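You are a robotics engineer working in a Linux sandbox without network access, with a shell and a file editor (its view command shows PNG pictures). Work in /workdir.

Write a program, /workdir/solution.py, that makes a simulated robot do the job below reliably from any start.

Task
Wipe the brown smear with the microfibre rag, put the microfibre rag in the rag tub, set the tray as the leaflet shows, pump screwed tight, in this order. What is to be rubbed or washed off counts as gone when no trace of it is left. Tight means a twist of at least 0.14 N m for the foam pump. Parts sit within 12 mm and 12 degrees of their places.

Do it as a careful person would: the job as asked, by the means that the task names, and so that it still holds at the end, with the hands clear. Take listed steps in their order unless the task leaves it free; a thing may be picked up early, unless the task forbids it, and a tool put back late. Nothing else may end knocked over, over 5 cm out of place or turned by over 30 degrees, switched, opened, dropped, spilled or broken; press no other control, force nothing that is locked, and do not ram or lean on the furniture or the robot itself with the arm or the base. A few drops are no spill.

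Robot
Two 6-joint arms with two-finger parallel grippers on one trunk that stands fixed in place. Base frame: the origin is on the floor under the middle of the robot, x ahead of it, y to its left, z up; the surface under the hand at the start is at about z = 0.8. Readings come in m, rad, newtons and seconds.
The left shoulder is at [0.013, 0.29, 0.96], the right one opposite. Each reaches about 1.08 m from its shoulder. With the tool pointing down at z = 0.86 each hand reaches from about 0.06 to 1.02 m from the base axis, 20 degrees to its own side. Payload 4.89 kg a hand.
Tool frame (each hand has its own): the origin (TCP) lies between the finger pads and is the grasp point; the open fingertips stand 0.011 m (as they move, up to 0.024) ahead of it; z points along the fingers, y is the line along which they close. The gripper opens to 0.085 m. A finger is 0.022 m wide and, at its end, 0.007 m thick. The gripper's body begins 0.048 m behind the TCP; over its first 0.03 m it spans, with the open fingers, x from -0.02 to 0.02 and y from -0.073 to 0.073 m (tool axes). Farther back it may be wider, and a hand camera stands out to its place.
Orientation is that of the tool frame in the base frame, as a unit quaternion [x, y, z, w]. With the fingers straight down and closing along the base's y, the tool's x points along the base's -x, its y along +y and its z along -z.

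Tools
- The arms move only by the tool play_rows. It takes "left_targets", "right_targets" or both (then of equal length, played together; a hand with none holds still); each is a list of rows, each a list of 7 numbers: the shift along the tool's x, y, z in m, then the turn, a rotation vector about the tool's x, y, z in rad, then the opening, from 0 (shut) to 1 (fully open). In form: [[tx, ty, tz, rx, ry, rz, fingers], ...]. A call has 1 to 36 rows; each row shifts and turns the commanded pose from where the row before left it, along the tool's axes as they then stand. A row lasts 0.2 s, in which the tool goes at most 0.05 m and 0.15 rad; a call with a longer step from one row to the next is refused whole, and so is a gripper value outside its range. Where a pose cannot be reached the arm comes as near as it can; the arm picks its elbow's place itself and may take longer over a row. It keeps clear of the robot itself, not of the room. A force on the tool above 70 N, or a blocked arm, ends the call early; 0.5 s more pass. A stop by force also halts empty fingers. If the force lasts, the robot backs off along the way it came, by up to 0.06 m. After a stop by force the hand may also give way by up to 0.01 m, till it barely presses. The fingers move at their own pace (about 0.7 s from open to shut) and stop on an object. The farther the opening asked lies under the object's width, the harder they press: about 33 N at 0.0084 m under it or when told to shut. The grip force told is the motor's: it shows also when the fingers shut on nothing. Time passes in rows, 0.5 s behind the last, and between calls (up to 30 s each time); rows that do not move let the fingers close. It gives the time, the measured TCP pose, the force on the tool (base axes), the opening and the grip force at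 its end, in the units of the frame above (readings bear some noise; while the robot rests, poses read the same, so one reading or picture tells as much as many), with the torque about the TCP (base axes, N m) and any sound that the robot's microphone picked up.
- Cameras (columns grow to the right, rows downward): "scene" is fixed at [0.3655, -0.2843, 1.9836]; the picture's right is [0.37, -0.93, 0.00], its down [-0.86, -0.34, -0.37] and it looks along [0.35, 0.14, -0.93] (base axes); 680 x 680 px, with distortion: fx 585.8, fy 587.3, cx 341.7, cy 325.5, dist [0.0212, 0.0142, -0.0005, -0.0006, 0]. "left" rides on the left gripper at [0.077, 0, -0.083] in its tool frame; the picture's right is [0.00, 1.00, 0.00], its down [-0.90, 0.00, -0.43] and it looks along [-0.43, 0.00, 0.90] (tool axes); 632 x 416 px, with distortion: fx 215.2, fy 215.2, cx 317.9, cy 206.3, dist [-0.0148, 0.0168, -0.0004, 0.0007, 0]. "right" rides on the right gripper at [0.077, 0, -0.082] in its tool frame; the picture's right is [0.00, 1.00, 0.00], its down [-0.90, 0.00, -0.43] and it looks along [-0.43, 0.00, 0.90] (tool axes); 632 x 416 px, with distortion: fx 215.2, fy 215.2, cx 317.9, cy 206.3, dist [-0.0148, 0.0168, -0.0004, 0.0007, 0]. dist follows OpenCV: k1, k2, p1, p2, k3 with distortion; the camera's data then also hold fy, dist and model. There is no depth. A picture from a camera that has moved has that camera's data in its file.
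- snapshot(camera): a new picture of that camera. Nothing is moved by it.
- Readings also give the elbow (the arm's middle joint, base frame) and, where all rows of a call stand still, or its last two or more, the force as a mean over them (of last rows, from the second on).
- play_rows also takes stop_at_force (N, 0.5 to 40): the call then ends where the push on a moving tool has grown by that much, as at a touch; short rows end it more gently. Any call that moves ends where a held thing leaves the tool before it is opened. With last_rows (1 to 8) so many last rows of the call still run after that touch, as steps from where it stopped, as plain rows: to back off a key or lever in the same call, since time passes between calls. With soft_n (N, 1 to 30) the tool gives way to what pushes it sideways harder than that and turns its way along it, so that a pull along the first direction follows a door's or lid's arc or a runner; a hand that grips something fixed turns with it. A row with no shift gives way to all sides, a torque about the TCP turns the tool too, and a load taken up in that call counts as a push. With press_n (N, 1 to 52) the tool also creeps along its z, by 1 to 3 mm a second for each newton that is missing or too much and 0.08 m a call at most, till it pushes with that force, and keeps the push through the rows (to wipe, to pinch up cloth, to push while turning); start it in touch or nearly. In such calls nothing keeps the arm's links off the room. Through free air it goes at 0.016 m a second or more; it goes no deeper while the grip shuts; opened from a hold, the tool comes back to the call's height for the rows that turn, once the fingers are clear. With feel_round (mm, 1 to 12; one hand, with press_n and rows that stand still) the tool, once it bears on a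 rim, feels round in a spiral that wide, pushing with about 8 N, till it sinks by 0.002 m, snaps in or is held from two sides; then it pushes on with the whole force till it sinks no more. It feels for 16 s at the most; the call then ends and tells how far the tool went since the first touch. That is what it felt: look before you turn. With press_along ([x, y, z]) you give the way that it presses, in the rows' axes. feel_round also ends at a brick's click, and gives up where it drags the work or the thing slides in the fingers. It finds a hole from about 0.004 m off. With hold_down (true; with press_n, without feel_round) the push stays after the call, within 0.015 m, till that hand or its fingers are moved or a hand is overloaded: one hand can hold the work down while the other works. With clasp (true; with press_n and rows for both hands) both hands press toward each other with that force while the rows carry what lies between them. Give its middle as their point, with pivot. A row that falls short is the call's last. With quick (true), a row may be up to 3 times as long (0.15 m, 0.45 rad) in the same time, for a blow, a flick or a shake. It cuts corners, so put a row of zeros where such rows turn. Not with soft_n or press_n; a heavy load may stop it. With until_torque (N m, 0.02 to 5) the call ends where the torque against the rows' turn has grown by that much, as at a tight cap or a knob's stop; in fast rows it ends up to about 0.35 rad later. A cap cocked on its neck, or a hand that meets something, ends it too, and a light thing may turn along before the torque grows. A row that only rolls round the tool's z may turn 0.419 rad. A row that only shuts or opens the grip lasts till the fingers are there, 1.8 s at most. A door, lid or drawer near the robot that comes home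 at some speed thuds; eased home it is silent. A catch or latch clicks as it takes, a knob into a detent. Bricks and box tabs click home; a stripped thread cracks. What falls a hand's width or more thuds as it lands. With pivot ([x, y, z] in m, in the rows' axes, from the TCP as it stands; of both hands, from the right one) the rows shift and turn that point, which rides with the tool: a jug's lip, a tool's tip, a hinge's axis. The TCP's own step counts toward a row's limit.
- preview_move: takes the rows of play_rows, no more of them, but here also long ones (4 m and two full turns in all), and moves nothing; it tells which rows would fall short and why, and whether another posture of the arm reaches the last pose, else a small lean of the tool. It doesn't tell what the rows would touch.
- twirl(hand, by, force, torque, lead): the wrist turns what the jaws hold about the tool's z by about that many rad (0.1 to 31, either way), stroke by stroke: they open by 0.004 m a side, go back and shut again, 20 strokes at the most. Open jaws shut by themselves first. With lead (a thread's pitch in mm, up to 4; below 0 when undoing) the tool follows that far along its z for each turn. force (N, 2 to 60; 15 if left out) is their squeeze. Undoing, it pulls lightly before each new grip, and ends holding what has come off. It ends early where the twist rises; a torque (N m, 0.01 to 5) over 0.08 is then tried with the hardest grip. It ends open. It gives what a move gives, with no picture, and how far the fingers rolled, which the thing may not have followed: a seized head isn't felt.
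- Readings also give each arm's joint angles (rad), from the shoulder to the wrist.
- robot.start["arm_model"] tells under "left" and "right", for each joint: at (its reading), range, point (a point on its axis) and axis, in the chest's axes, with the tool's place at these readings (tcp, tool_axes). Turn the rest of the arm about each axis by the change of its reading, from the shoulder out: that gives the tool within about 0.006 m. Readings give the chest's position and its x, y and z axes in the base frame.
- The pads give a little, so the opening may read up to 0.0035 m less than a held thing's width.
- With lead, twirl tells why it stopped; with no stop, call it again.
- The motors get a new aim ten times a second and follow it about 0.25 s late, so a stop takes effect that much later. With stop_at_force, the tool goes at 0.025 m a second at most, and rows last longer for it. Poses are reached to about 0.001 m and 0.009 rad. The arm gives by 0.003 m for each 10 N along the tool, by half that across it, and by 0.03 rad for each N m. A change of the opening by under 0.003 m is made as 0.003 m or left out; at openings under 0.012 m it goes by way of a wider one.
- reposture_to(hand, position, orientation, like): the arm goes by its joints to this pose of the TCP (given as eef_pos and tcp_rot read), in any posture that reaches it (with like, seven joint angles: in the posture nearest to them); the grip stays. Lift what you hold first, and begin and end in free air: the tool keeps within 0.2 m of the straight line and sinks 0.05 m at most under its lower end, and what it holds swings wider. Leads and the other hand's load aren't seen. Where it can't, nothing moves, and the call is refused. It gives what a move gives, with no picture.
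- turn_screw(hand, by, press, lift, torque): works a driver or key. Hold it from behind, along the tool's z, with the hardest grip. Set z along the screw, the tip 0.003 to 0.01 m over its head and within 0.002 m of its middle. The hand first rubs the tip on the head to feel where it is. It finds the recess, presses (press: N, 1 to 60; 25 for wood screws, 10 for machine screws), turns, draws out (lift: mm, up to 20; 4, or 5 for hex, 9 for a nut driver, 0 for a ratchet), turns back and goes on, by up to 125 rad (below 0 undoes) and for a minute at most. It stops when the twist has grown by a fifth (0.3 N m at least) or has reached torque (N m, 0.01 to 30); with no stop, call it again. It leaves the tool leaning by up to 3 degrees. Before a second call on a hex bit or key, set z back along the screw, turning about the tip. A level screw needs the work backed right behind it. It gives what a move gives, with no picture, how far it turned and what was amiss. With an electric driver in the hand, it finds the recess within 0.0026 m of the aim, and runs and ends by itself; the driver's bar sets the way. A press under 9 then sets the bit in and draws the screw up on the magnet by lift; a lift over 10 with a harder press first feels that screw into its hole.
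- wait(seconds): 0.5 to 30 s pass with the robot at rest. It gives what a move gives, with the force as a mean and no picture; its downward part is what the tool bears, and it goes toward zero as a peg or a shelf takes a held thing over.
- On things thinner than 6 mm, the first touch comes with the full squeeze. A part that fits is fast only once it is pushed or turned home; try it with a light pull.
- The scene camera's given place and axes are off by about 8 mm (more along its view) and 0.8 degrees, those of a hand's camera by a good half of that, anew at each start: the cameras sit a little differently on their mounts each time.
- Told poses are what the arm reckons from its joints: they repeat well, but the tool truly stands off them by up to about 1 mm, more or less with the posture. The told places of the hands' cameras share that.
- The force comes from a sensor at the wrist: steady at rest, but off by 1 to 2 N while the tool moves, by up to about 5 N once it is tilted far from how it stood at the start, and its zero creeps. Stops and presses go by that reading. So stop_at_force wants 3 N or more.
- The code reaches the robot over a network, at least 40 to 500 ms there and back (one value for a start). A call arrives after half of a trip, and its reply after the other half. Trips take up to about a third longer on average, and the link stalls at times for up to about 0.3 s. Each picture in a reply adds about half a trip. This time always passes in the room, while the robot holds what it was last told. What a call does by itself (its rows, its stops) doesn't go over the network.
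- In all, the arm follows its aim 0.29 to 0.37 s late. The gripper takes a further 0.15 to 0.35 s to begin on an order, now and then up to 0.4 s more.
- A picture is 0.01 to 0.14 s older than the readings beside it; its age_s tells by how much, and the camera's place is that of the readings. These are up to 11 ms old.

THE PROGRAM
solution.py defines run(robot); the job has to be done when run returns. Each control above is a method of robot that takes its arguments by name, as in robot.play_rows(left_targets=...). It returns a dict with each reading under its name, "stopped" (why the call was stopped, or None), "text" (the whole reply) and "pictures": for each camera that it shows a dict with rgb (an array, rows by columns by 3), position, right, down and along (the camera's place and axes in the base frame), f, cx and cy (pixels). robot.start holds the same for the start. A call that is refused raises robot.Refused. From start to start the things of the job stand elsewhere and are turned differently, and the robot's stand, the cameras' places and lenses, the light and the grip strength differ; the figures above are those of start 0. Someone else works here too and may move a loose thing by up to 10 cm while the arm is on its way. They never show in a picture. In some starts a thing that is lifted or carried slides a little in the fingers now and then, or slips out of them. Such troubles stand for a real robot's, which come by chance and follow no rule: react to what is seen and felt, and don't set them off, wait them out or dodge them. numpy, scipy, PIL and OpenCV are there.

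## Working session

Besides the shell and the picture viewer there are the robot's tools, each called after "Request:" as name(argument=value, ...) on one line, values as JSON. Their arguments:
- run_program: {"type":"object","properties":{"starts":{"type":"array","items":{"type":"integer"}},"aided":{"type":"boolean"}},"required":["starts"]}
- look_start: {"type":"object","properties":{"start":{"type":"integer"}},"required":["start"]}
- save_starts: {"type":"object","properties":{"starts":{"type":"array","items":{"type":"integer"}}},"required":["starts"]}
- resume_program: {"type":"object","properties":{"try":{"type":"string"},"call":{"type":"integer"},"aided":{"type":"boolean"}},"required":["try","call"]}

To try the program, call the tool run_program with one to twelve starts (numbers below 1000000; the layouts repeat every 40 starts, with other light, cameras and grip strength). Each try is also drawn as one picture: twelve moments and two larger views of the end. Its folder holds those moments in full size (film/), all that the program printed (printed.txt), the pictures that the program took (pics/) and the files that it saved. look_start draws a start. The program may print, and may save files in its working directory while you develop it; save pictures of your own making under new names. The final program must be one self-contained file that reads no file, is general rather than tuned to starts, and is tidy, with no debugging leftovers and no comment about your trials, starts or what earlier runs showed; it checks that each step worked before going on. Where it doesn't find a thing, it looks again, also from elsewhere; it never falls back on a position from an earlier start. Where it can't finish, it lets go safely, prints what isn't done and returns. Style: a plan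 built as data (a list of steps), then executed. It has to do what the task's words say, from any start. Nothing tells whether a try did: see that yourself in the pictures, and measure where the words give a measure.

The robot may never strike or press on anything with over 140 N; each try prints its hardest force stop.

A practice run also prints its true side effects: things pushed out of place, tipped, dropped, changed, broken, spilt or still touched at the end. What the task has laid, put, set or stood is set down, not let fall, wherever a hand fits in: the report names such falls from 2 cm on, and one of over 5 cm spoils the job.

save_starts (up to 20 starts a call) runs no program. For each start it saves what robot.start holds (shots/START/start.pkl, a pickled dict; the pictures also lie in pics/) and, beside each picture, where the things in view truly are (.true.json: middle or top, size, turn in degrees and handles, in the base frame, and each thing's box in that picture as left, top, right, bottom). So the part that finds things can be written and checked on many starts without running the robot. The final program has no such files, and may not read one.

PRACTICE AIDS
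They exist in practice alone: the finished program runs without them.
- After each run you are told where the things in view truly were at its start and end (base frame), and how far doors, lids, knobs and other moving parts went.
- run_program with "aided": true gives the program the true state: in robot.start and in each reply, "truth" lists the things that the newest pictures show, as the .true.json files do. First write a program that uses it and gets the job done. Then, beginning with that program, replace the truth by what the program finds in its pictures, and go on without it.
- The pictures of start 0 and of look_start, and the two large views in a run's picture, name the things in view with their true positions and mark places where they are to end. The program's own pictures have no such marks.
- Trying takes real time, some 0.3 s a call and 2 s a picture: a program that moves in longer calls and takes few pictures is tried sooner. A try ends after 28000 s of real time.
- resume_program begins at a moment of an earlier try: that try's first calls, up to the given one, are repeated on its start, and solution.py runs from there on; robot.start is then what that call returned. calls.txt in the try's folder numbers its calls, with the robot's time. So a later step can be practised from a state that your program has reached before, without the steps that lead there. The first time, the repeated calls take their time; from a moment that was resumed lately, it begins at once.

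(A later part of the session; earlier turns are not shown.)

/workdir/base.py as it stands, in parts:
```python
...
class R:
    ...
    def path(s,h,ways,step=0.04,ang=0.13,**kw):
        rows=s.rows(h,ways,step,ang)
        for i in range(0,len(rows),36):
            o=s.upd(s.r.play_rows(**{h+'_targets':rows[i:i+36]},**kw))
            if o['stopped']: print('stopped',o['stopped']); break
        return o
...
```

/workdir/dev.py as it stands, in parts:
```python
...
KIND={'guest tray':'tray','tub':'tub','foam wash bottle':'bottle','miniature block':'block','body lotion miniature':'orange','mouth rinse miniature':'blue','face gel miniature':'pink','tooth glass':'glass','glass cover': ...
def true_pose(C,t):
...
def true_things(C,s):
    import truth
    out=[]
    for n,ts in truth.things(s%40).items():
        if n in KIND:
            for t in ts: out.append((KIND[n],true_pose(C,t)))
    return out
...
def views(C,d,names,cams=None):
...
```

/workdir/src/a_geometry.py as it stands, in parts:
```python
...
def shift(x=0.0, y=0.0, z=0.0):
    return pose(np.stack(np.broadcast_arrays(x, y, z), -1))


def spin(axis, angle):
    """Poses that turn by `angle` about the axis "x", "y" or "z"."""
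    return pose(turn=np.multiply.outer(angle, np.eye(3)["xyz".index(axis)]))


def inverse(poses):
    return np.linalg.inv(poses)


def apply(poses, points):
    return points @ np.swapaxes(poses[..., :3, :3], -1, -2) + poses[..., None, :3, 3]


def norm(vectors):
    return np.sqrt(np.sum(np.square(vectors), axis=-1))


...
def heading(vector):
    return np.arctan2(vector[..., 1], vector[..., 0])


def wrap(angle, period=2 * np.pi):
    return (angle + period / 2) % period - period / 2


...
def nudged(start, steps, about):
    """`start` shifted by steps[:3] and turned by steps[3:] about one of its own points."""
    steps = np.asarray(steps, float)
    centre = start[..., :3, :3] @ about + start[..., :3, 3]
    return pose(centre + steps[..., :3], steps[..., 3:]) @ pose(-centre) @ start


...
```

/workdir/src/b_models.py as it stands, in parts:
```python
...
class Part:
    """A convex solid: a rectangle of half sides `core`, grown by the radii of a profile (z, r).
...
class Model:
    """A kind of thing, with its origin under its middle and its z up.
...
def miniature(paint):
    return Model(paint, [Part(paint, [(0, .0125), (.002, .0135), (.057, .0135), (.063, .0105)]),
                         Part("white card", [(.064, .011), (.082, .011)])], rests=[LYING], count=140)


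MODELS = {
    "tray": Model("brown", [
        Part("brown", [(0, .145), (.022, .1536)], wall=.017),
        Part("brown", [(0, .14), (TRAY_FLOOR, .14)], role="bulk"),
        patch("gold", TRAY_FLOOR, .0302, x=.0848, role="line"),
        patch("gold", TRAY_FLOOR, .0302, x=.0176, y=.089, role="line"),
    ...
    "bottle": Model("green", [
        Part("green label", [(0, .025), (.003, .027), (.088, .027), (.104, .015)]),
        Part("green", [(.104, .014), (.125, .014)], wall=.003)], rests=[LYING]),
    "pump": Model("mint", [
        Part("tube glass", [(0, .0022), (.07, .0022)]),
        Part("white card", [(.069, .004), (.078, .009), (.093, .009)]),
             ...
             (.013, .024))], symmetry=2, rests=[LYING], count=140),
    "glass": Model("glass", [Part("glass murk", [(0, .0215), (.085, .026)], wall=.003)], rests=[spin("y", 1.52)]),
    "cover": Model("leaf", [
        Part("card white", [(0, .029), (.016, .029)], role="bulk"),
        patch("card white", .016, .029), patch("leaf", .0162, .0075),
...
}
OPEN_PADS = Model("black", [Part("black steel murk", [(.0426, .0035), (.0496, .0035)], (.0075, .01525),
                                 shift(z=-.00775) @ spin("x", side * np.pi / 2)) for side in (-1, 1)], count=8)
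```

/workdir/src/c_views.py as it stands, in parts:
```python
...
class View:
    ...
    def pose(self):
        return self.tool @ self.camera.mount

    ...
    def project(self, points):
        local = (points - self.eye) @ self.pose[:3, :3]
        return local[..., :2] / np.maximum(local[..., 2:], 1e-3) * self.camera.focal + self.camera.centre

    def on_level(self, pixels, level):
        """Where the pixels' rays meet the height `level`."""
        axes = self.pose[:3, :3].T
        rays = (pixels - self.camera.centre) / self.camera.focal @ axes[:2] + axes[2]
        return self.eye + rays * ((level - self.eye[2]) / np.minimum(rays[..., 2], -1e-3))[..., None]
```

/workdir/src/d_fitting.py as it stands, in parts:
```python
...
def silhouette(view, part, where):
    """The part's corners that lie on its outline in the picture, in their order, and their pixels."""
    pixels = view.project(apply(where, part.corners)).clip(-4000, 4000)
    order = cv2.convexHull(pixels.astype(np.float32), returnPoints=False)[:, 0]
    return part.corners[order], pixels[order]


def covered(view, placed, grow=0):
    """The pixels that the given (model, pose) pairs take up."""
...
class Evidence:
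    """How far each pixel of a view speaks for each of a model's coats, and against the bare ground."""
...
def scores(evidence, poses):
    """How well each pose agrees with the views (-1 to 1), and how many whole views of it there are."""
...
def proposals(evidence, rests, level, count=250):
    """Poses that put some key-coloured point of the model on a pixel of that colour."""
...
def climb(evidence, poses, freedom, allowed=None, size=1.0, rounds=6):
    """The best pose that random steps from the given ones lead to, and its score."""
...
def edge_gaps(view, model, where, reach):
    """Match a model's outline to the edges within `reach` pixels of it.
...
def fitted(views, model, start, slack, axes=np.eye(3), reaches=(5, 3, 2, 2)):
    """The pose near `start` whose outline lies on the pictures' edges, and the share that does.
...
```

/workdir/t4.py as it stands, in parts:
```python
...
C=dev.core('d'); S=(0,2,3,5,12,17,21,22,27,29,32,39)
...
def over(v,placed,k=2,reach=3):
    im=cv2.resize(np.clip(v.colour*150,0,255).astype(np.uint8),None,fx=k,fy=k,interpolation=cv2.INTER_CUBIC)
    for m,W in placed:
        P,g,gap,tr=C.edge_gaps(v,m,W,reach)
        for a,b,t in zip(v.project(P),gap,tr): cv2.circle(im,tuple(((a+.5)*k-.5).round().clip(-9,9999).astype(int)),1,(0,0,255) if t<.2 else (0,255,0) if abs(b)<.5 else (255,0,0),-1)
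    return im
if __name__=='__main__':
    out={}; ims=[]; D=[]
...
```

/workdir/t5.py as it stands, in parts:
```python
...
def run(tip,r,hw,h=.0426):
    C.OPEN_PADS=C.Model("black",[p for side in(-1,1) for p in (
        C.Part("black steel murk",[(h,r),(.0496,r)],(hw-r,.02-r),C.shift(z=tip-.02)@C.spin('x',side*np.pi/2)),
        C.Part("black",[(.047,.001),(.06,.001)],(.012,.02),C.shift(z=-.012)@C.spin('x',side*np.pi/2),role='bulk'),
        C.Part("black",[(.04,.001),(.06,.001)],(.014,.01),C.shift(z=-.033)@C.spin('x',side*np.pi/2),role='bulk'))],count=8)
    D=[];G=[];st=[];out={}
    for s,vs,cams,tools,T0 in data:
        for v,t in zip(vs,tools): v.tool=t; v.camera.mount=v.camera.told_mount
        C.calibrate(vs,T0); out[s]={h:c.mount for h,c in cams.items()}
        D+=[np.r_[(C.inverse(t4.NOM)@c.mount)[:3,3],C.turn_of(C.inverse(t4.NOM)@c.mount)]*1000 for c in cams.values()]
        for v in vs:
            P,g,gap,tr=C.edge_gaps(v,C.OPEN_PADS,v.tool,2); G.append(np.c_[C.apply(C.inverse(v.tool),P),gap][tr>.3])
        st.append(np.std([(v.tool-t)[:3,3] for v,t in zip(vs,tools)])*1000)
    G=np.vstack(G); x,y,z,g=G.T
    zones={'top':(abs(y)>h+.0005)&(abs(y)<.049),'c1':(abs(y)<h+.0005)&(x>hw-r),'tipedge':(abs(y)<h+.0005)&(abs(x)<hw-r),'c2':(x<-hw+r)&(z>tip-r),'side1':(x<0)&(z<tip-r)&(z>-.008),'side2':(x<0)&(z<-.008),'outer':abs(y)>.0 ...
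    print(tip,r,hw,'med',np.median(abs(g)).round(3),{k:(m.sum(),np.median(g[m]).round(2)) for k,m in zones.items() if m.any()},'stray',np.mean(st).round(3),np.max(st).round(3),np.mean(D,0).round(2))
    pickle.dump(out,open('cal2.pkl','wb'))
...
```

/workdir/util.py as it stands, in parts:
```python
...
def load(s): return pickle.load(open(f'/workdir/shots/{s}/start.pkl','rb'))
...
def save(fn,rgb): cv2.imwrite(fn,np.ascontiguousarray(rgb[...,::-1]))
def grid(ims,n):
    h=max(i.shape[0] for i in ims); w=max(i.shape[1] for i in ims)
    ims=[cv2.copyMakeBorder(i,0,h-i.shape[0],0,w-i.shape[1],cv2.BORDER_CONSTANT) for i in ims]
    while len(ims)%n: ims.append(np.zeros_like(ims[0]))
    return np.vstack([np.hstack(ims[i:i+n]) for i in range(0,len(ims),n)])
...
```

```bash
cd /workdir && python3 - <<'E'
s=open('src/b_models.py').read()
a=s.index('OPEN_PADS')
s=s[:a]+'''OPEN_PADS = Model("black", [
    Part("black steel murk", profile, core, shift(z=z) @ spin("x", side * np.pi / 2), role)
    for side in (-1, 1) for profile, core, z, role in (
        ([(.0426, .005), (.0496, .005)], (.006, .015), -.0094, "solid"),
        ([(.047, .001), (.06, .001)], (.012, .02), -.012, "bulk"),
        ([(.04, .001), (.06, .001)], (.014, .01), -.033, "bulk"))], count=8)
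'''
open('src/b_models.py','w').write(s)
E
python3 t5.py "[(.0106,.005,.011)]" > /dev/null
cat > t6.py <<'E'
import dev,time,pickle,sys; from util import *
import t4; C=t4.C; cal=pickle.load(open('cal2.pkl','rb'))
def find(vs,k,found,rests=None):
    m=C.MODELS[k]
    rivals=[(C.MODELS[j],W) for j,W in found if j in('leaflet',) or (j==k) or (j=='tub' and k in('blue','dish'))]
    ev=[C.Evidence(v,m,C.covered(v,rivals,2)) for v in vs]
    rests=m.rests if k=='pump' else m.rests[:1]
    P=np.concatenate([C.proposals(e,rests,.8,100) for e in ev])
    ok=lambda P:(P[:,0,3]>.3)&(P[:,0,3]<1.15)&(P[:,1,3]>-.85)&(P[:,1,3]<.55)
    P=P[ok(P)]
    W,sc=C.climb(ev,P,C.FLAT,ok)
    if k=='pump':
        W,sc=C.climb(ev,W[None],C.FREE,ok,.7,8)
        W,q=C.fitted(vs,m,W,[.005,.005,.005,.1,.1,.1])
    else: W,q=C.fitted(vs,m,W,[.01,.01,1e-5,1e-5,1e-5,.2 if m.symmetry else 1e-5])
    return W,sc,q,C.scores(ev,W[None])[1][0]
ims=[]
for s in (eval(sys.argv[1]) if len(sys.argv)>1 else t4.S):
    vs,cams=dev.views(C,f'runs/013_start{s}','L0 R0 L1 L2 R1 R2 R3 L4'.split())
    for h in cams: cams[h].mount=cal[s][h]
    tt=dev.true_things(C,s); found=[]; line=[]; t=time.time()
    for k in 'leaflet tray tub stand bottle pump dish soap block orange blue pink glass glass cover cover'.split():
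        W,sc,q,sight=find(vs,k,found); found.append((k,W)); m=C.MODELS[k]
        c=C.apply(W,m.centre[None])[0]; ts=[T for j,T in tt if j==k]
        if ts:
            T=min(ts,key=lambda T:np.linalg.norm(T[:3,3]-W[:3,3])); d=(c-C.apply(T,m.centre[None])[0])*1000
            a=np.degrees(C.wrap(C.heading(W[:3,0])-C.heading(T[:3,0]),2*np.pi/max(m.symmetry,1))) if m.symmetry else 0
            line.append(f'{k} {d[0]:.1f},{d[1]:.1f}'+(f',{a:.0f}d' if m.symmetry else '')+f' ({sc:.2f} {q:.2f})')
        else: line.append(f'{k} {c[0]:.3f},{c[1]:.3f},{np.degrees(C.heading(W[:3,0])):.0f} ({sc:.2f} {q:.2f})')
    print(s,round(time.time()-t,1),'|'.join(line))
    if len(ims)<4: ims+=[t4.over(v,[(C.MODELS[k],W) for k,W in found])[:620] for v in vs if v.name in('R2','L1')]
save('v/a.png',grid(ims,1))
E
python3 t6.py
```

```text
0 8.4 leaflet 1.139,-0.337,32 (0.40 0.04)|tray -0.0,0.7,34d (0.50 0.16)|tub 0.9,1.2,-0d (0.93 0.21)|stand 0.872,-0.389,-170 (0.17 0.21)|bottle 1.6,-2.0 (0.27 0.18)|pump -1.3,0.3,14d (0.68 0.29)|dish -0.7,1.5,1d (0.78 0.30)|soap -0.2,0.0,1d (0.66 0.21)|block -0.7,0.2,-0d (0.50 0.46)|orange 0.1,-0.7 (-0.02 0.09)|blue -0.8,0.7 (0.36 0.24)|pink -0.1,0.5 (0.40 0.08)|glass -0.7,0.5 (0.46 0.28)|glass -1.3,-1.2 (0.36 0.22)|cover -0.2,-1.0 (0.80 0.37)|cover -0.4,-0.3 (0.79 0.26)
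2 8.5 leaflet 1.023,-0.206,-103 (0.44 0.02)|tray 1.6,1.3,-77d (0.56 0.10)|tub 0.8,2.3,1d (0.76 0.16)|stand 1.151,-0.274,-78 (0.17 0.06)|bottle 0.5,-0.7 (0.55 0.20)|pump 0.4,0.4,-0d (0.67 0.34)|dish -2.1,-2.2,-2d (0.38 0.19)|soap -0.2,0.1,1d (0.69 0.48)|block -1.2,-0.5,0d (0.17 0.12)|orange -0.6,-1.7 (0.34 0.14)|blue 54.4,462.8 (0.34 0.02)|pink 0.1,-1.4 (0.21 0.04)|glass -0.9,0.5 (0.52 0.24)|glass -0.7,0.0 (0.49 0.15)|cover -0.7,0.4 (0.87 0.20)|cover -0.0,-0.1 (0.82 0.17)
3 8.6 leaflet 1.151,0.061,-65 (0.37 0.02)|tray 0.3,0.5,-50d (0.52 0.12)|tub 1.5,3.6,-0d (0.76 0.22)|stand 0.398,-0.731,-98 (0.22 0.02)|bottle -0.4,-0.1 (0.43 0.16)|pump -1.3,-1.6,9d (0.59 0.54)|dish 0.3,-0.2,-6d (0.31 0.06)|soap -2.1,0.6,1d (0.69 0.55)|block -0.2,-0.6,-1d (0.34 0.27)|orange -0.4,-0.3 (0.35 0.45)|blue -0.9,-0.3 (0.31 0.20)|pink 169.2,470.9 (0.33 0.02)|glass 1.5,1.0 (0.53 0.15)|glass 0.8,0.9 (0.44 0.18)|cover -0.4,-0.8 (0.84 0.23)|cover 0.4,-0.9 (0.76 0.80)
5 8.3 leaflet 1.076,0.018,78 (0.35 0.03)|tray 3.5,5.4,32d (0.44 0.04)|tub -0.2,0.9,-1d (0.83 0.23)|stand 0.364,-0.822,82 (0.04 0.03)|bottle 1.1,-0.0 (0.24 0.31)|pump -0.3,-0.6,15d (0.37 0.10)|dish -0.3,-1.2,-2d (0.63 0.21)|soap -1.4,0.8,2d (0.50 0.29)|block 0.9,-0.0,0d (0.09 0.08)|orange -0.4,-1.5 (0.24 0.14)|blue -0.8,0.1 (0.35 0.24)|pink -0.9,-0.1 (0.34 0.23)|glass -1.3,-0.4 (0.42 0.23)|glass 0.7,0.7 (0.43 0.15)|cover 0.0,-0.7 (0.75 0.28)|cover -0.2,-0.4 (0.76 0.05)
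12 8.6 leaflet 1.070,-0.899,-141 (0.73 0.00)|tray 3.8,-0.4,-75d (0.55 0.10)|tub 1.2,3.2,-0d (0.86 0.17)|stand 0.770,-0.285,87 (0.17 0.19)|bottle -0.7,-1.3 (0.71 0.19)|pump -9.8,14.2,-169d (0.43 0.23)|dish -0.2,1.4,-0d (0.42 0.19)|soap -0.2,0.9,-0d (0.80 0.22)|block 0.1,-0.8,0d (0.18 0.09)|orange -83.3,397.1 (0.22 0.03)|blue 40.6,583.5 (0.23 0.03)|pink 492.7,568.9 (0.31 0.07)|glass -0.3,-0.1 (0.47 0.20)|glass 0.3,0.2 (0.40 0.17)|cover -0.1,0.5 (0.88 0.07)|cover -0.0,0.0 (0.87 0.18)
17 8.4 leaflet 1.052,-0.326,43 (0.42 0.02)|tray 2.1,1.0,-77d (0.59 0.10)|tub -0.9,1.7,0d (0.91 0.25)|stand 0.709,-0.373,-117 (-0.00 0.04)|bottle -0.7,0.9 (0.51 0.20)|pump 281.1,90.3,4d (0.33 0.03)|dish 1.8,1.6,1d (0.39 0.08)|soap -2.0,-0.8,-1d (0.84 0.36)|block -0.8,-0.1,0d (0.53 0.32)|orange -0.3,-0.3 (0.47 0.40)|blue -1.4,0.6 (0.38 0.07)|pink 565.0,233.3 (0.29 0.02)|glass -0.9,0.4 (0.58 0.22)|glass -0.2,-0.3 (0.54 0.26)|cover -0.1,0.1 (0.83 0.39)|cover -1.0,-0.7 (0.82 0.15)
21 8.8 leaflet 1.074,-0.116,82 (0.44 0.04)|tray 0.9,0.5,-73d (0.52 0.16)|tub 1.3,2.8,-0d (0.96 0.15)|stand 0.924,-0.830,-174 (0.19 0.05)|bottle -0.7,-0.3 (0.60 0.24)|pump -0.8,-0.6,41d (0.44 0.30)|dish 0.2,1.6,0d (0.53 0.13)|soap 0.8,1.6,-1d (0.78 0.13)|block 0.1,1.3,-0d (0.22 0.14)|orange -0.5,0.7 (0.30 0.22)|blue -1.0,0.7 (0.44 0.21)|pink 496.6,124.6 (0.33 0.02)|glass -0.1,0.7 (0.50 0.26)|glass -0.1,0.8 (0.47 0.16)|cover 0.1,-0.1 (0.82 0.34)|cover -0.3,0.8 (0.79 0.05)
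22 8.4 leaflet 1.092,-0.024,115 (0.45 0.04)|tray -0.1,-0.7,-0d (0.49 0.36)|tub 0.2,2.5,1d (0.76 0.13)|stand 0.807,-0.317,-51 (0.19 0.13)|bottle -1.1,-1.3 (0.40 0.22)|pump 6.0,1.6,-5d (0.34 0.25)|dish -1.4,-1.9,-2d (0.46 0.48)|soap -1.7,-0.5,2d (0.36 0.08)|block -0.8,0.4,1d (0.35 0.16)|orange -1.3,-0.9 (0.37 0.29)|blue -1.5,-1.1 (0.44 0.22)|pink -0.9,0.5 (0.46 0.15)|glass -0.8,-0.5 (0.59 0.18)|glass -0.6,-0.6 (0.57 0.09)|cover -0.7,-0.6 (0.82 0.16)|cover -1.4,-1.6 (0.57 0.26)
27 8.7 leaflet 1.058,-0.313,52 (0.51 0.05)|tray 1.4,-0.2,-56d (0.58 0.06)|tub 0.5,2.9,0d (0.96 0.21)|stand 0.773,-0.438,74 (0.25 0.14)|bottle -0.1,-0.5 (0.11 0.05)|pump 77.0,97.9,-163d (0.42 0.09)|dish -1.8,-1.7,2d (0.65 0.21)|soap -0.8,-1.7,-2d (0.67 0.28)|block -0.5,-0.2,-0d (0.11 0.08)|orange 0.0,-2.6 (0.41 0.08)|blue -1.1,1.9 (0.67 0.24)|pink -1.5,0.6 (0.40 0.11)|glass 0.1,-0.1 (0.47 0.26)|glass 0.9,0.1 (0.47 0.32)|cover -0.2,0.2 (0.83 0.17)|cover -0.2,0.2 (0.84 0.07)
29 9.1 leaflet 1.091,-0.906,-132 (0.73 0.01)|tray -0.1,0.5,-0d (0.47 0.40)|tub 1.3,1.6,-0d (0.96 0.19)|stand 0.391,-0.822,68 (0.05 0.02)|bottle 0.3,0.5 (0.53 0.27)|pump -1.3,-1.7,-10d (0.60 0.38)|dish -1.6,0.8,-0d (0.42 0.11)|soap -2.0,-0.0,1d (0.68 0.32)|block 0.9,0.2,-1d (0.30 0.13)|orange 0.2,-0.9 (0.14 0.13)|blue -0.2,-1.1 (0.25 0.36)|pink 508.9,326.7 (0.23 0.02)|glass -0.6,-0.6 (0.47 0.21)|glass -0.6,-0.0 (0.48 0.27)|cover 0.4,-0.4 (0.78 0.31)|cover -0.4,-0.6 (0.77 0.09)
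32 8.7 leaflet 1.171,0.034,-76 (0.33 0.02)|tray -0.4,0.3,-77d (0.50 0.24)|tub 0.4,1.9,0d (0.71 0.24)|stand 0.339,0.082,-0 (0.26 0.01)|bottle -0.4,-0.8 (0.76 0.41)|pump -2.6,-0.5,171d (0.49 0.59)|dish -1.7,1.3,-0d (0.58 0.23)|soap -0.1,-1.4,2d (0.22 0.31)|block -0.7,0.1,0d (0.24 0.46)|orange -1.3,-0.2 (0.26 0.16)|blue -0.9,-0.9 (0.56 0.49)|pink -0.2,-0.4 (0.41 0.15)|glass 0.3,-0.6 (0.54 0.15)|glass 3.3,1.9 (0.21 0.06)|cover -1.0,-0.1 (0.81 0.21)|cover -1.1,-1.3 (0.44 0.17)
39 8.3 leaflet 1.066,-0.875,-154 (0.39 0.01)|tray -0.3,0.8,-66d (0.50 0.19)|tub 2.6,1.1,0d (0.92 0.30)|stand 0.873,-0.335,-176 (0.25 0.36)|bottle -0.1,1.1 (0.55 0.31)|pump 8.1,-7.4,-179d (0.52 0.38)|dish -0.9,0.8,-0d (0.78 0.34)|soap 1.4,1.6,-3d (0.40 0.29)|block -1.2,-0.0,0d (0.46 0.49)|orange 0.2,-0.2 (0.05 0.14)|blue -0.9,-0.6 (0.17 0.33)|pink -0.5,0.6 (0.55 0.11)|glass -1.1,0.4 (0.62 0.20)|glass -1.7,-0.0 (0.60 0.31)|cover 0.2,-0.1 (0.83 0.17)|cover -1.0,-0.1 (0.79 0.21)
```

View /workdir/v/a.png

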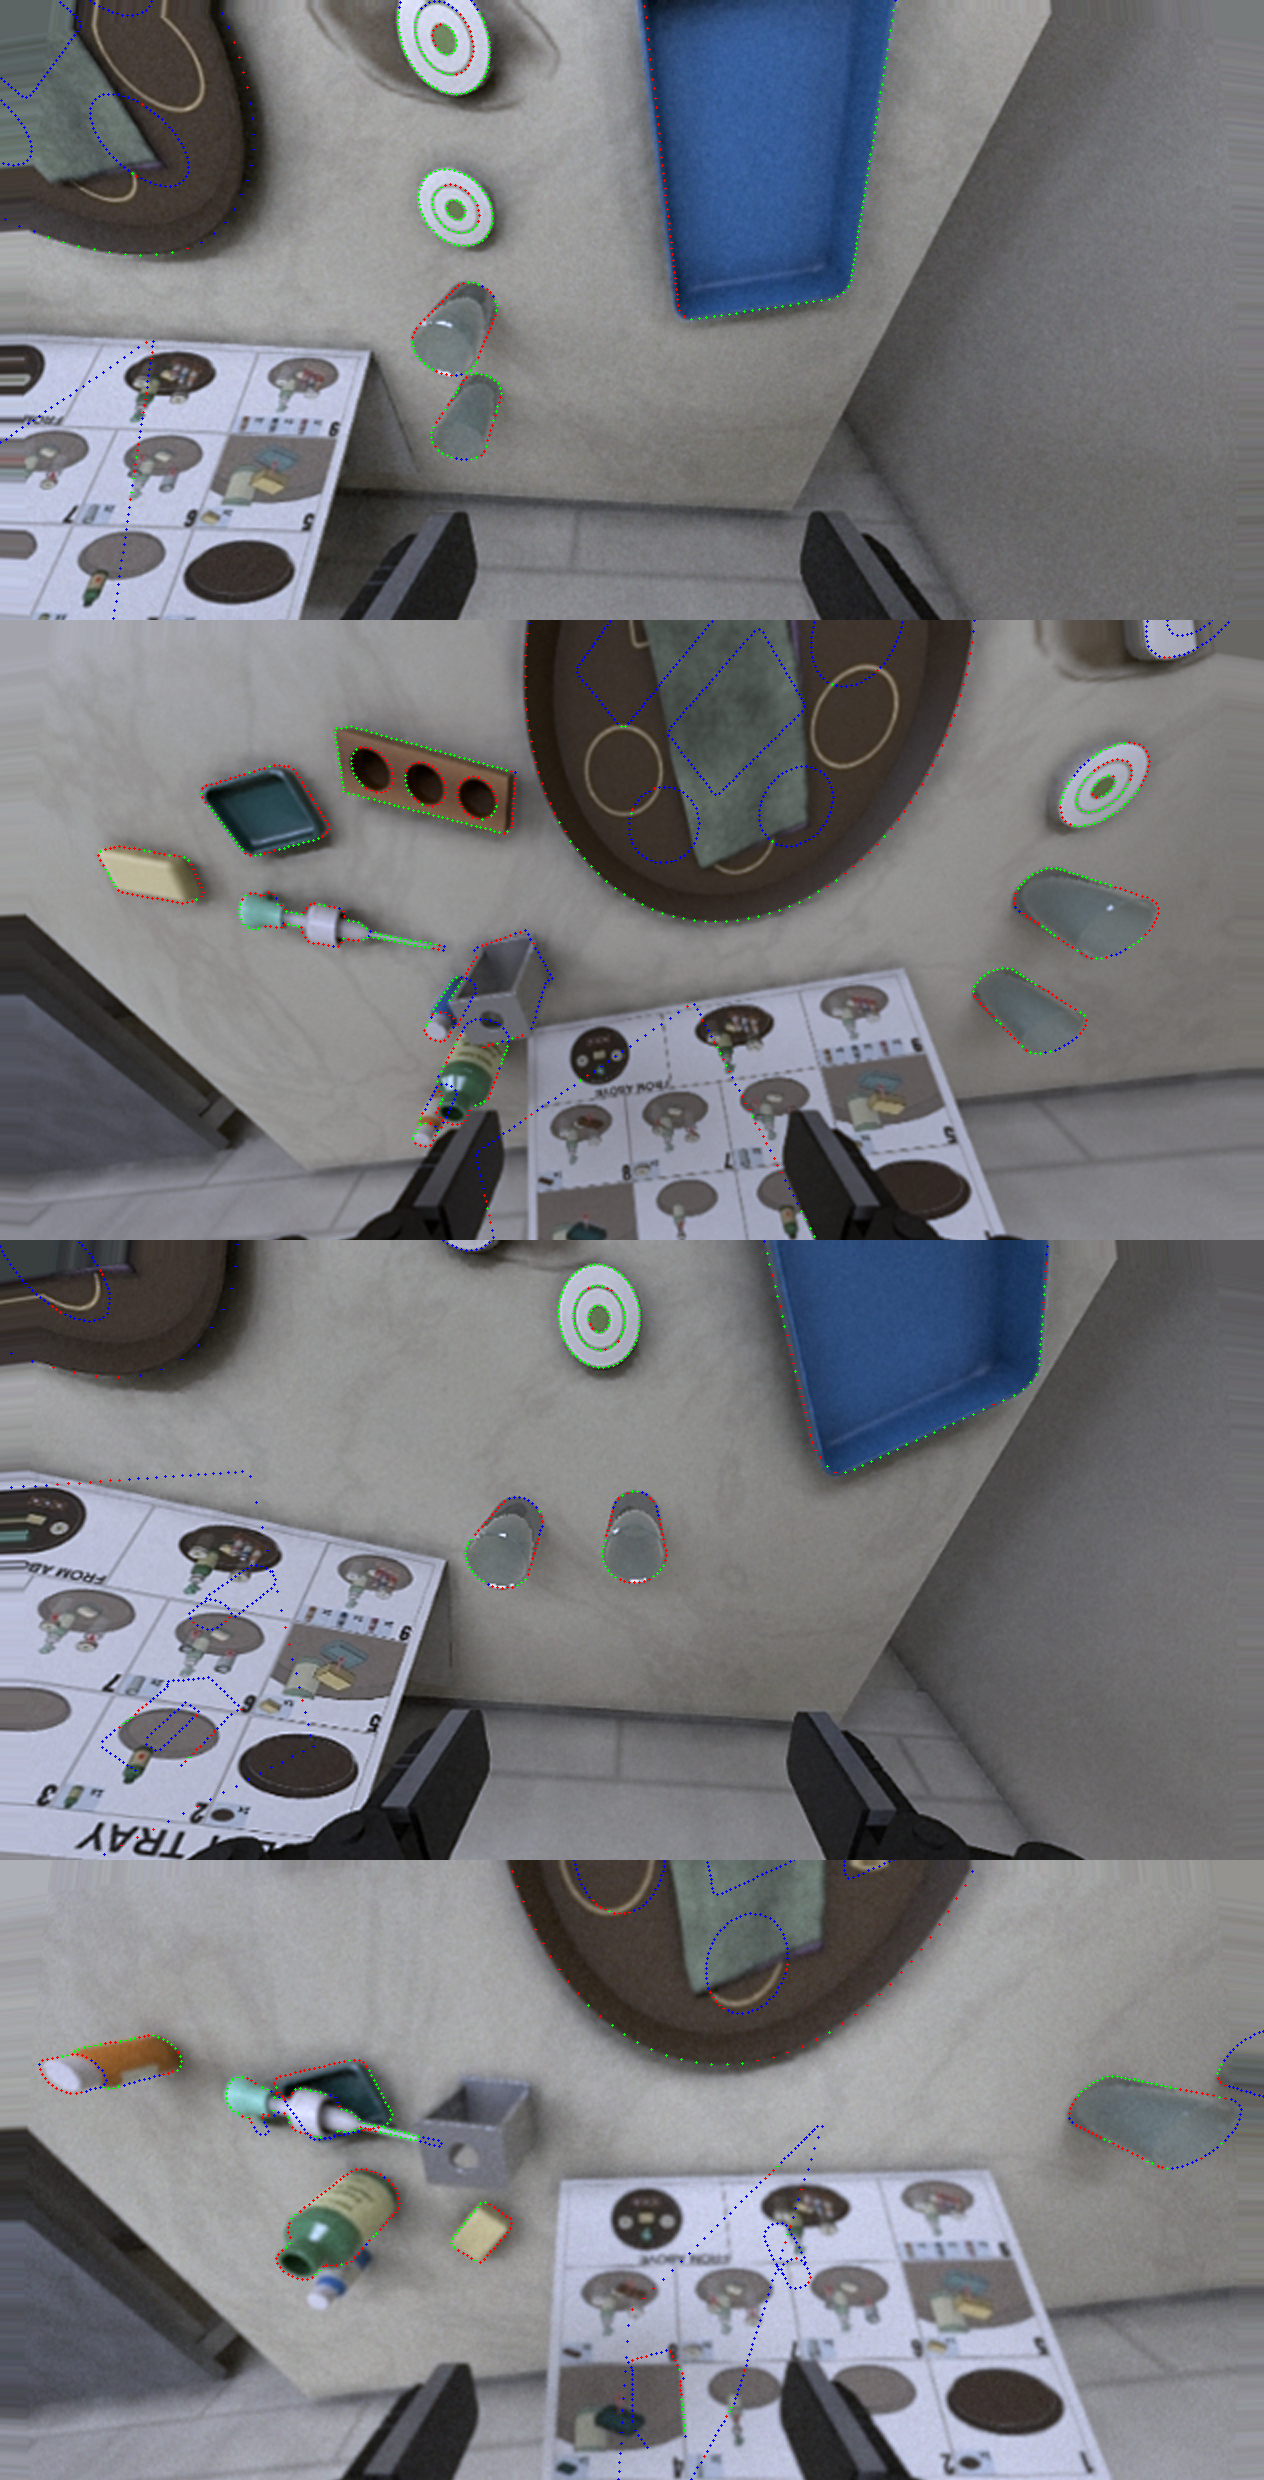

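```bash
cd /workdir && cat > t7.py <<'E'
import dev,time,pickle,sys,glob,os; from util import *
import t4; C=t4.C; cal=pickle.load(open('cal2.pkl','rb'))
kinds=sys.argv[1].split(','); R={}
def acc(k,vs,W,slack):
    m=C.MODELS[k]; W,q=C.fitted(vs,m,W,slack,reaches=(8,5,3,2,2))
    for v in vs:
        P,g,gap,tr=C.edge_gaps(v,m,W,3); L=C.apply(C.inverse(W),P); n=g@W[:3,:3]/C.norm(g)[:,None]
        R.setdefault(k,[]).append(np.c_[L,n,gap/C.norm(g)*1000][(tr>.3)&(C.norm(g)>650)])
    return W
flat=[.01,.01,1e-5,1e-5,1e-5,.1]; ims=[]
for s in t4.S:
    vs,cams=dev.views(C,f'runs/013_start{s}','L0 R0 L1 L2 R1 R2 R3 L4 L3 R4'.split())
    for h in cams: cams[h].mount=cal[s][h]
    tt=dev.true_things(C,s)
    st={0:(.873,-.385,-90),2:(.776,-.361,-106),5:(.773,-.335,-90),12:(.769,-.284,-93),27:(.773,-.435,-90)}
    if s in st: tt.append(('stand',C.shift(st[s][0],st[s][1],.8)@C.spin('z',np.radians(st[s][2]+90))))
    for k,T in tt:
        if k in kinds and k!='pump': acc(k,vs,T,flat)
    if s==0:
        for fn in sorted(glob.glob('runs/0[01][2467]_start0/*.pkl')):
            (v,),_=dev.views(C,os.path.dirname(fn),[os.path.basename(fn)[:-4]],cams)
            for t in v.truth or []:
                k=dev.KIND.get(t['name'])
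                if k in kinds and 'centre' in t and np.linalg.norm(t['centre']-v.eye)<.25 and (t['tilt']<3 or k=='pump') and (t['centre']-v.eye)@v.pose[:3,2]>.07:
                    W=acc(k,[v],dev.true_pose(C,t),[.002,.002,.0005,.02,.02,.1] if k!='pump' else [.003,.003,.001,.1,.1,.1])
                    uv=v.project(np.array(t['centre']))*3
                    if len(ims)<18 and 0<uv[0]<1896 and 0<uv[1]<1100: ims.append(cv2.getRectSubPix(t4.over(v,[(C.MODELS[k],W)],3),(320,320),tuple(uv)))
for k,r in R.items():
    r=np.vstack(r); print(k,len(r)); m=C.MODELS[k]
    step=max(.004,m.height/12); rad=np.hypot(r[:,0],r[:,1])
    if m.symmetry==2: cl=np.where(r[:,5]>.75,0,np.where(r[:,5]<-.75,1,np.where(abs(r[:,3])>2*abs(r[:,4]),2,np.where(abs(r[:,4])>2*abs(r[:,3]),3,4)))); nm=['up','down','x','y','corner']
    else: cl=np.where(r[:,5]>.4,0,np.where(r[:,5]<-.4,1,2)); nm=['up','down','side']
    if k=='cover': cl=(rad>.01).astype(int)+(rad>.022); nm=['dot','ring','rim']
    if k=='block': h=np.hypot(r[:,0],C.wrap(r[:,1],.039))<.0155; cl[h]=5+(abs(r[h,1])>.02)+(abs(r[h,1])>.04); nm+=['hole0','holein','holeout']
    zb=np.round(r[:,2]/step).astype(int)
    for z in np.unique(zb):
        o=[f'{nm[c]} {np.median(r[(zb==z)&(cl==c),6]):.2f}({((zb==z)&(cl==c)).sum()})' for c in np.unique(cl) if ((zb==z)&(cl==c)).sum()>25]
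        if o: print('   z %.3f'%r[zb==z,2].mean(),*o)
if ims: save('v/a.png',grid(ims,6))
E
python3 t7.py tub,stand,bottle,dish,soap,glass,cover,block,pink,tray
```

```text
tub 1152
   z 0.000 x 0.03(114) y -1.03(156)
   z 0.044 up 0.04(54) x 0.31(129) y 0.54(579) corner 0.64(33)
tray 17010
   z -0.000 down -1.66(47)
   z 0.004 up -0.03(1181) down -0.03(776) side -0.00(8936)
   z 0.022 up 0.03(954) side 0.08(872)
   z 0.022 up 0.04(2150) side 0.04(2084)
bottle 2051
   z 0.002 down -0.05(157) side -2.04(171)
   z 0.011 side -0.47(110)
   z 0.021 side 0.00(114)
   z 0.031 side 0.01(105)
   z 0.042 side -0.06(108)
   z 0.052 side -0.08(115)
   z 0.062 side -0.21(101)
   z 0.073 side -0.71(102)
   z 0.087 up 2.05(93) side -0.34(331)
   z 0.094 up 2.00(82)
   z 0.115 side -0.08(64)
   z 0.125 up -0.74(219) side -0.00(142)
block 3514
   z 0.000 x -0.24(251) y -0.21(131)
   z 0.024 up -0.02(176) x -0.03(761) y -0.00(252) hole0 -0.74(667) holein -1.28(597) holeout -0.15(570)
pink 726
   z 0.001 down -0.02(31) side -0.08(83)
   z 0.048 side -0.07(30)
   z 0.056 side 0.18(84)
   z 0.064 side -1.04(69)
   z 0.068 side -0.58(30)
   z 0.075 side -0.66(39)
   z 0.082 up -1.18(118) side -1.51(117)
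glass 1828
   z 0.000 down 0.27(224) side 0.43(151)
   z 0.007 side 0.26(60)
   z 0.014 side 0.15(60)
   z 0.021 side -0.13(70)
   z 0.028 side -0.14(82)
   z 0.036 side -0.20(72)
   z 0.042 side -0.04(79)
   z 0.050 side -0.36(73)
   z 0.057 side -1.24(79)
   z 0.064 side -1.08(88)
   z 0.071 side -1.27(77)
   z 0.078 side -0.31(78)
   z 0.085 up -0.55(282) side -0.14(353)
cover 2985
   z 0.016 dot 0.31(441) ring -0.49(1056) rim -0.02(1488)
dish 1362
   z 0.000 x -0.12(291) y -2.49(48)
   z 0.013 x -0.24(179) y 0.03(263) corner -0.50(62)
   z 0.016 up -0.17(82) x -0.50(130) y -0.09(200) corner -0.77(31)
soap 627
   z 0.001 x -0.08(122) y -0.69(31)
   z 0.005 x -1.82(37) y -0.22(30)
   z 0.017 x -0.89(28) y -0.21(82)
   z 0.020 up -0.97(43) x -1.23(102) y -0.59(75)
stand 411
   z 0.000 x -0.78(142)
   z 0.102 x -1.33(49)
```

```bash
cd /workdir && python3 - <<'E'
import dev,pickle; from util import *
import t4; C=t4.C; cal=pickle.load(open('cal2.pkl','rb'))
ims=[]
for s,ns in ((0,'L0 R0 L2 R2 L1 R1'),):
    vs,cams=dev.views(C,f'runs/013_start{s}',ns.split())
    for h in cams: cams[h].mount=cal[s][h]
    for v in vs[2:]: ims.append(t4.over(v,[],1))
    L2,R2,L1,R1=vs[2:]
    print(L2.on_level(np.array([[294.,197],[88,175]]),.8),R2.on_level(np.array([[452.,173],[264,205]]),.8),L1.on_level(np.array([[186.,175],[209,236]]),.8))
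vs,cams=dev.views(C,f'runs/013_start12','L0 R0 R1'.split()); ims.append(t4.over(vs[2],[],1))
for h in cams: cams[h].mount=cal[12][h]
print(vs[2].on_level(np.array([[496.,131],[450,207]]),.8))
vs,cams=dev.views(C,f'runs/013_start27','L0 R0 L1'.split()); ims.append(t4.over(vs[2],[],1))
save('v/a.png',grid(ims,2))
E
```

```text
[[ 0.9459  0.0192  0.8   ]
 [ 0.9644 -0.4031  0.8   ]] [[ 0.9478  0.0223  0.8   ]
 [ 0.9623 -0.4033  0.8   ]] [[0.9477 0.0171 0.8   ]
 [1.1373 0.0223 0.8   ]]
[[ 0.8486 -0.2431  0.8   ]
 [ 1.0353 -0.2562  0.8   ]]
```

View /workdir/v/a.png

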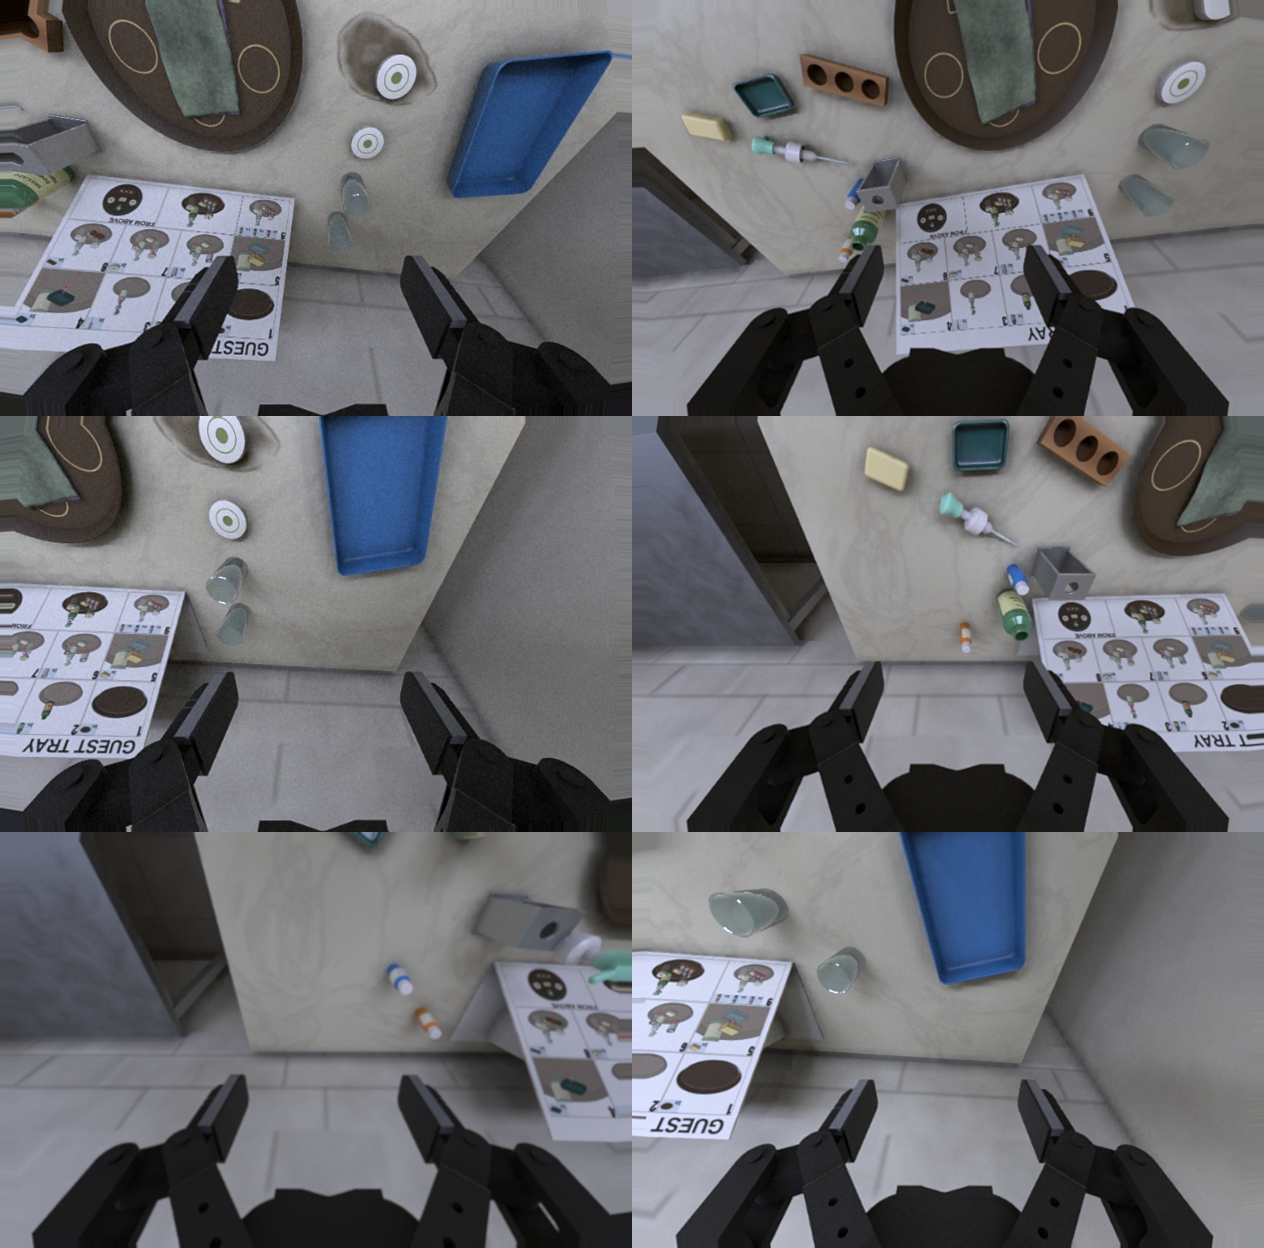

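```bash
cd /workdir && cat > shape.py <<'E'
import dev,time,pickle,sys,glob,os; from util import *
import t4; C=t4.C; cal=pickle.load(open('cal2.pkl','rb'))
def measure(v,m,W,reach):
    out=[]; keep=m.parts
    for j,p in enumerate(keep):
        if p.role=='bulk': continue
        m.parts=[p]; P,g,gap,tr=C.edge_gaps(v,m,W,reach); m.parts=keep
        if not len(P): continue
        px=v.project(P); n=v.project(P+g/C.norm(g)[:,None]*1e-4)-px; n/=C.norm(n)[:,None]
        ok=(tr>.3)&(abs(gap)<reach)
        if ok.any(): out.append((j,(px+gap[:,None]*n)[ok]))
    return out
def dist(v,p,W,q):
    px=C.silhouette(v,p,W)[1]; sd=np.roll(px,-1,0)-px; L=C.norm(sd); ok=L>1e-3; n=(sd@[[0,-1],[1,0]])[ok]/L[ok,None]
    return (q@n.T-np.sum(px[ok]*n,1)).max(1)
def fit(build,x0,inst,reaches=(5,3,2,2),sig=.003):
    x=np.array(x0,float); x0=x.copy(); Ws=[i[1] for i in inst]; sig=np.ones(len(x))*sig
    for reach in reaches:
        m=build(x); ms=[build(x+d*1e-4) for d in np.eye(len(x))]; H=np.diag(sig**-2.); g=(x-x0)/sig**2; rs=[]
        for i,(vs,W0,slack) in enumerate(inst):
            W=Ws[i]=C.fitted(vs,m,Ws[i],slack,reaches=(reach,reach))[0]
            E=[(v,j,q) for v in vs for j,q in measure(v,m,W,reach)]
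            if not E: continue
            f=lambda m,W:np.concatenate([dist(v,m.parts[j],W,q) for v,j,q in E])
            r=f(m,W); A=np.stack([(f(mm,W)-r)/1e-4 for mm in ms],1); fr=np.where(np.array(slack)>2e-5)[0]
            B=np.stack([(f(m,C.nudged(W,np.eye(6)[k]*1e-4,m.centre))-r)/1e-4 for k in fr],1)
            w=1/(1+(r/(.35*reach))**2)**2/3; rs.append(r)
            K=np.linalg.inv(B.T@(w[:,None]*B)+np.diag(np.array(slack)[fr]**-2.)); AB=A.T@(w[:,None]*B)
            H+=A.T@(w[:,None]*A)-AB@K@AB.T; g+=A.T@(w*r)-AB@K@(B.T@(w*r))
        x-=np.linalg.solve(H,g); r=np.concatenate(rs)
    print(len(inst),len(r),'med',np.median(abs(r)).round(3),'x',np.round(x*1000,1).tolist(),'sd',np.round(np.sqrt(np.diag(np.linalg.inv(H)))*1000,1).tolist())
    return x,Ws
flat=[.01,.01,1e-5,1e-5,1e-5,.1]
def surveys(S=t4.S):
    for s in S:
        vs,cams=dev.views(C,f'runs/013_start{s}','L0 R0 L1 L2 R1 R2 R3 L4 L3 R4'.split())
        for h in cams: cams[h].mount=cal[s][h]
        for v in vs: v.tone=v.ground=None
        yield s,vs,cams
P,box,patch,Model=C.Part,C.box,C.patch,C.Model
if __name__=='__main__':
    I={}
    for s,vs,cams in surveys((0,5,21,27,39)):
        tt=dev.true_things(C,s)
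        st={0:(.873,-.385,-90),2:(.776,-.361,-106),5:(.773,-.335,-90),12:(.769,-.284,-93),27:(.773,-.435,-90),39:(.873,-.335,-90)}
        if s in st: tt.append(('stand',C.shift(st[s][0],st[s][1],.8)@C.spin('z',np.radians(st[s][2]+90))))
        lf={0:(1.048,-.188,-88),21:(.952,-.119,-90),39:(1.041,-.119,-93)}
        if s in lf: tt.append(('leaflet',C.shift(lf[s][0],lf[s][1],.8)@C.spin('z',np.radians(lf[s][2]+90))@C.shift(-.093)))
        for k,T in tt:
            k='mini' if k in('pink',) else k
            if k!='pump': I.setdefault(k,[]).append((vs,T,flat))
        if s==0:
            for fn in sorted(glob.glob('runs/0[01][2467]_start0/*.pkl')):
                (v,),_=dev.views(C,os.path.dirname(fn),[os.path.basename(fn)[:-4]],cams); v.tone=v.ground=None
                if 'stand0' in fn or 'leaf' in fn or 'bot' in fn:
                    for k in('stand','leaflet'): I[k][0][0].append(v) if I[k][0][0] is not vs else I[k].__setitem__(0,(vs+[v],*I[k][0][1:]))
                for t in v.truth or []:
                    k=dev.KIND.get(t['name']); k='mini' if k=='pink' else k
                    if k and 'centre' in t and np.linalg.norm(t['centre']-v.eye)<.25 and (t['tilt']<3 or k=='pump') and (t['centre']-v.eye)@v.pose[:3,2]>.07:
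                        I.setdefault(k,[]).append(([v],dev.true_pose(C,t),[.002,.002,1e-5,.02,.02,.1] if k!='pump' else [.003,.003,1e-5,.1,.1,.1]))
    print('leaflet'); fit(lambda x:Model('white',[box('white card',(0,-x[0],0),(.002,x[0],x[1]),C.spin('y',x[2]*10))],count=8),[.212,.32,.06],I['leaflet'],(12,8,5,3,2),.01)
    print('stand'); fit(lambda x:Model('steel',[box('steel',(-x[0],-x[1],x[2]-.003),(x[0],x[1],x[2])),box('steel',(-x[0],-x[1],0),(x[0],.003-x[1],x[2])),box('steel',(-x[0],x[1]-.003,0),(x[0],x[1],x[2])),box('steel',(-x[3],-x[4],0),(x[3],x[4],.003))],count=8),[.024,.027,.102,.029,.029],I['stand'])
    print('tub'); fit(lambda x:Model('blue',[P('blue',[(0,x[0]),(x[1],.015)],(x[2],x[3]))],count=8),[.012,.044,.098,.058],I['tub'])
    print('bottle'); fit(lambda x:Model('green',[P('green label',[(0,x[0]),(.003,.027),(x[1],.027),(x[2],x[3]),(x[4],.015)]),P('green',[(.104,x[5]),(x[6],x[5])])],count=8),[.025,.088,.098,.022,.106,.014,.125],I['bottle'])
    print('dish'); fit(lambda x:Model('teal',[P('teal',[(0,x[0]),(x[1],x[2]),(.016,x[3])],(x[4]-x[2],x[5]-x[2]))],count=8),[.006,.012,.009,.008,.0275,.039],I['dish'])
    print('soap'); fit(lambda x:Model('yellow',[P('yellow',[(0,x[0]-x[1]),(.3*x[1],x[0]-.3*x[1]),(x[1],x[0]),(x[4]-x[1],x[0]),(x[4]-.3*x[1],x[0]-.3*x[1]),(x[4],x[0]-x[1])],(x[2]-x[0],x[3]-x[0]))],count=8),[.0075,.005,.019,.03,.022],I['soap'])
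    print('glass'); fit(lambda x:Model('glass',[P('glass murk',[(0,x[0]),(x[2],x[1])])],count=8),[.0215,.026,.085],I['glass'])
    print('cover'); fit(lambda x:Model('leaf',[P('card white',[(0,.029),(.016,.029)],role='bulk'),patch('card white',x[3],x[0]),patch('leaf',x[3],x[1]),patch('leaf',x[3],x[2],role='line')],count=8),[.029,.0078,.0177,.016],I['cover'])
    print('block'); fit(lambda x:Model('wood',[box('wood',(-x[0],-x[1],0),(x[0],x[1],x[2]))]+[patch('hole',x[2],x[3],y=k*x[4]) for k in(-1,0,1)],count=8),[.021,.0625,.024,.0144,.0398],I['block'])
    print('mini'); fit(lambda x:Model('pink',[P('pink',[(0,x[0]),(.002,x[1]),(x[2],x[1]),(x[3],.0095)]),P('white card',[(x[4],x[5]),(x[6],x[5])])],count=8),[.0125,.0135,.057,.063,.065,.0098,.0815],I['mini'])
    print('pump'); fit(lambda x:Model('mint',[P("tube glass", [(0, x[0]), (.07, x[0])]),P("white card", [(x[1], .004), (x[2], x[3]), (.095, x[3])]),P("white card", [(x[4], x[5]), (x[6], x[5]), (x[7], x[8])]),P("white card", [(.119, x[9]), (.14, x[9])]),P("mint", [(x[10], x[11]), (.151, x[12])]),P("mint", [(.151, x[12]), (x[13], x[14]), (.162, x[15]), (.165, .009)]),P("mint", [(.01, .005), (.0345, .004)], at=C.shift(z=x[16]) @ C.LYING)],count=8),[.0022,.069,.078,.009,.093,.0183,.1145,.119,.012,.0055,.1375,.0097,.0115,.157,.0157,.0145,.158],I['pump'],sig=.001)
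E
python3 shape.py
```

```text
leaflet
3 1455 med 0.462 x [211.6, 308.7, 51.5] sd [0.2, 0.8, 0.4]
stand
4 1084 med 0.483 x [24.2, 27.2, 101.5, 29.3, 29.3] sd [0.3, 0.5, 0.4, 0.2, 0.4]
tub
5 2309 med 0.305 x [8.2, 44.2, 98.8, 58.9] sd [0.3, 0.3, 0.2, 0.2]
bottle
20 2045 med 0.409 x [24.7, 87.2, 96.4, 24.6, 105.6, 14.1, 123.6] sd [0.4, 1.1, 0.8, 0.5, 0.6, 0.2, 0.4]
dish
12 1687 med 0.329 x [6.9, 14.0, 9.8, 8.5, 27.4, 38.8] sd [0.5, 0.7, 0.5, 0.6, 0.2, 0.2]
soap
11 1094 med 0.322 x [5.6, 4.5, 18.4, 29.6, 21.4] sd [0.7, 0.8, 0.3, 0.2, 0.7]
glass
20 2908 med 0.519 x [22.3, 25.4, 85.2] sd [0.1, 0.1, 0.3]
cover
14 3798 med 0.221 x [29.0, 7.9, 17.7, 16.1] sd [0.1, 0.1, 0.1, 0.1]
block
12 3925 med 0.186 x [20.9, 62.3, 23.9, 14.2, 39.9] sd [0.1, 0.1, 0.2, 0.0, 0.1]
mini
10 1144 med 0.231 x [12.4, 13.2, 59.9, 63.0, 66.4, 9.9, 81.7] sd [0.6, 0.1, 0.8, 3.0, 0.5, 0.1, 0.4]
pump
18 1156 med 0.23 x [2.1, 68.7, 77.5, 9.0, 93.3, 18.3, 114.2, 118.7, 11.9, 6.3, 136.7, 10.5, 11.5, 156.8, 15.8, 14.6, 158.2] sd [0.1, 0.5, 0.7, 0.2, 0.4, 0.2, 0.7, 0.5, 0.9, 0.3, 0.3, 0.2, 0.3, 0.7, 0.5, 0.5, 0.5]
```

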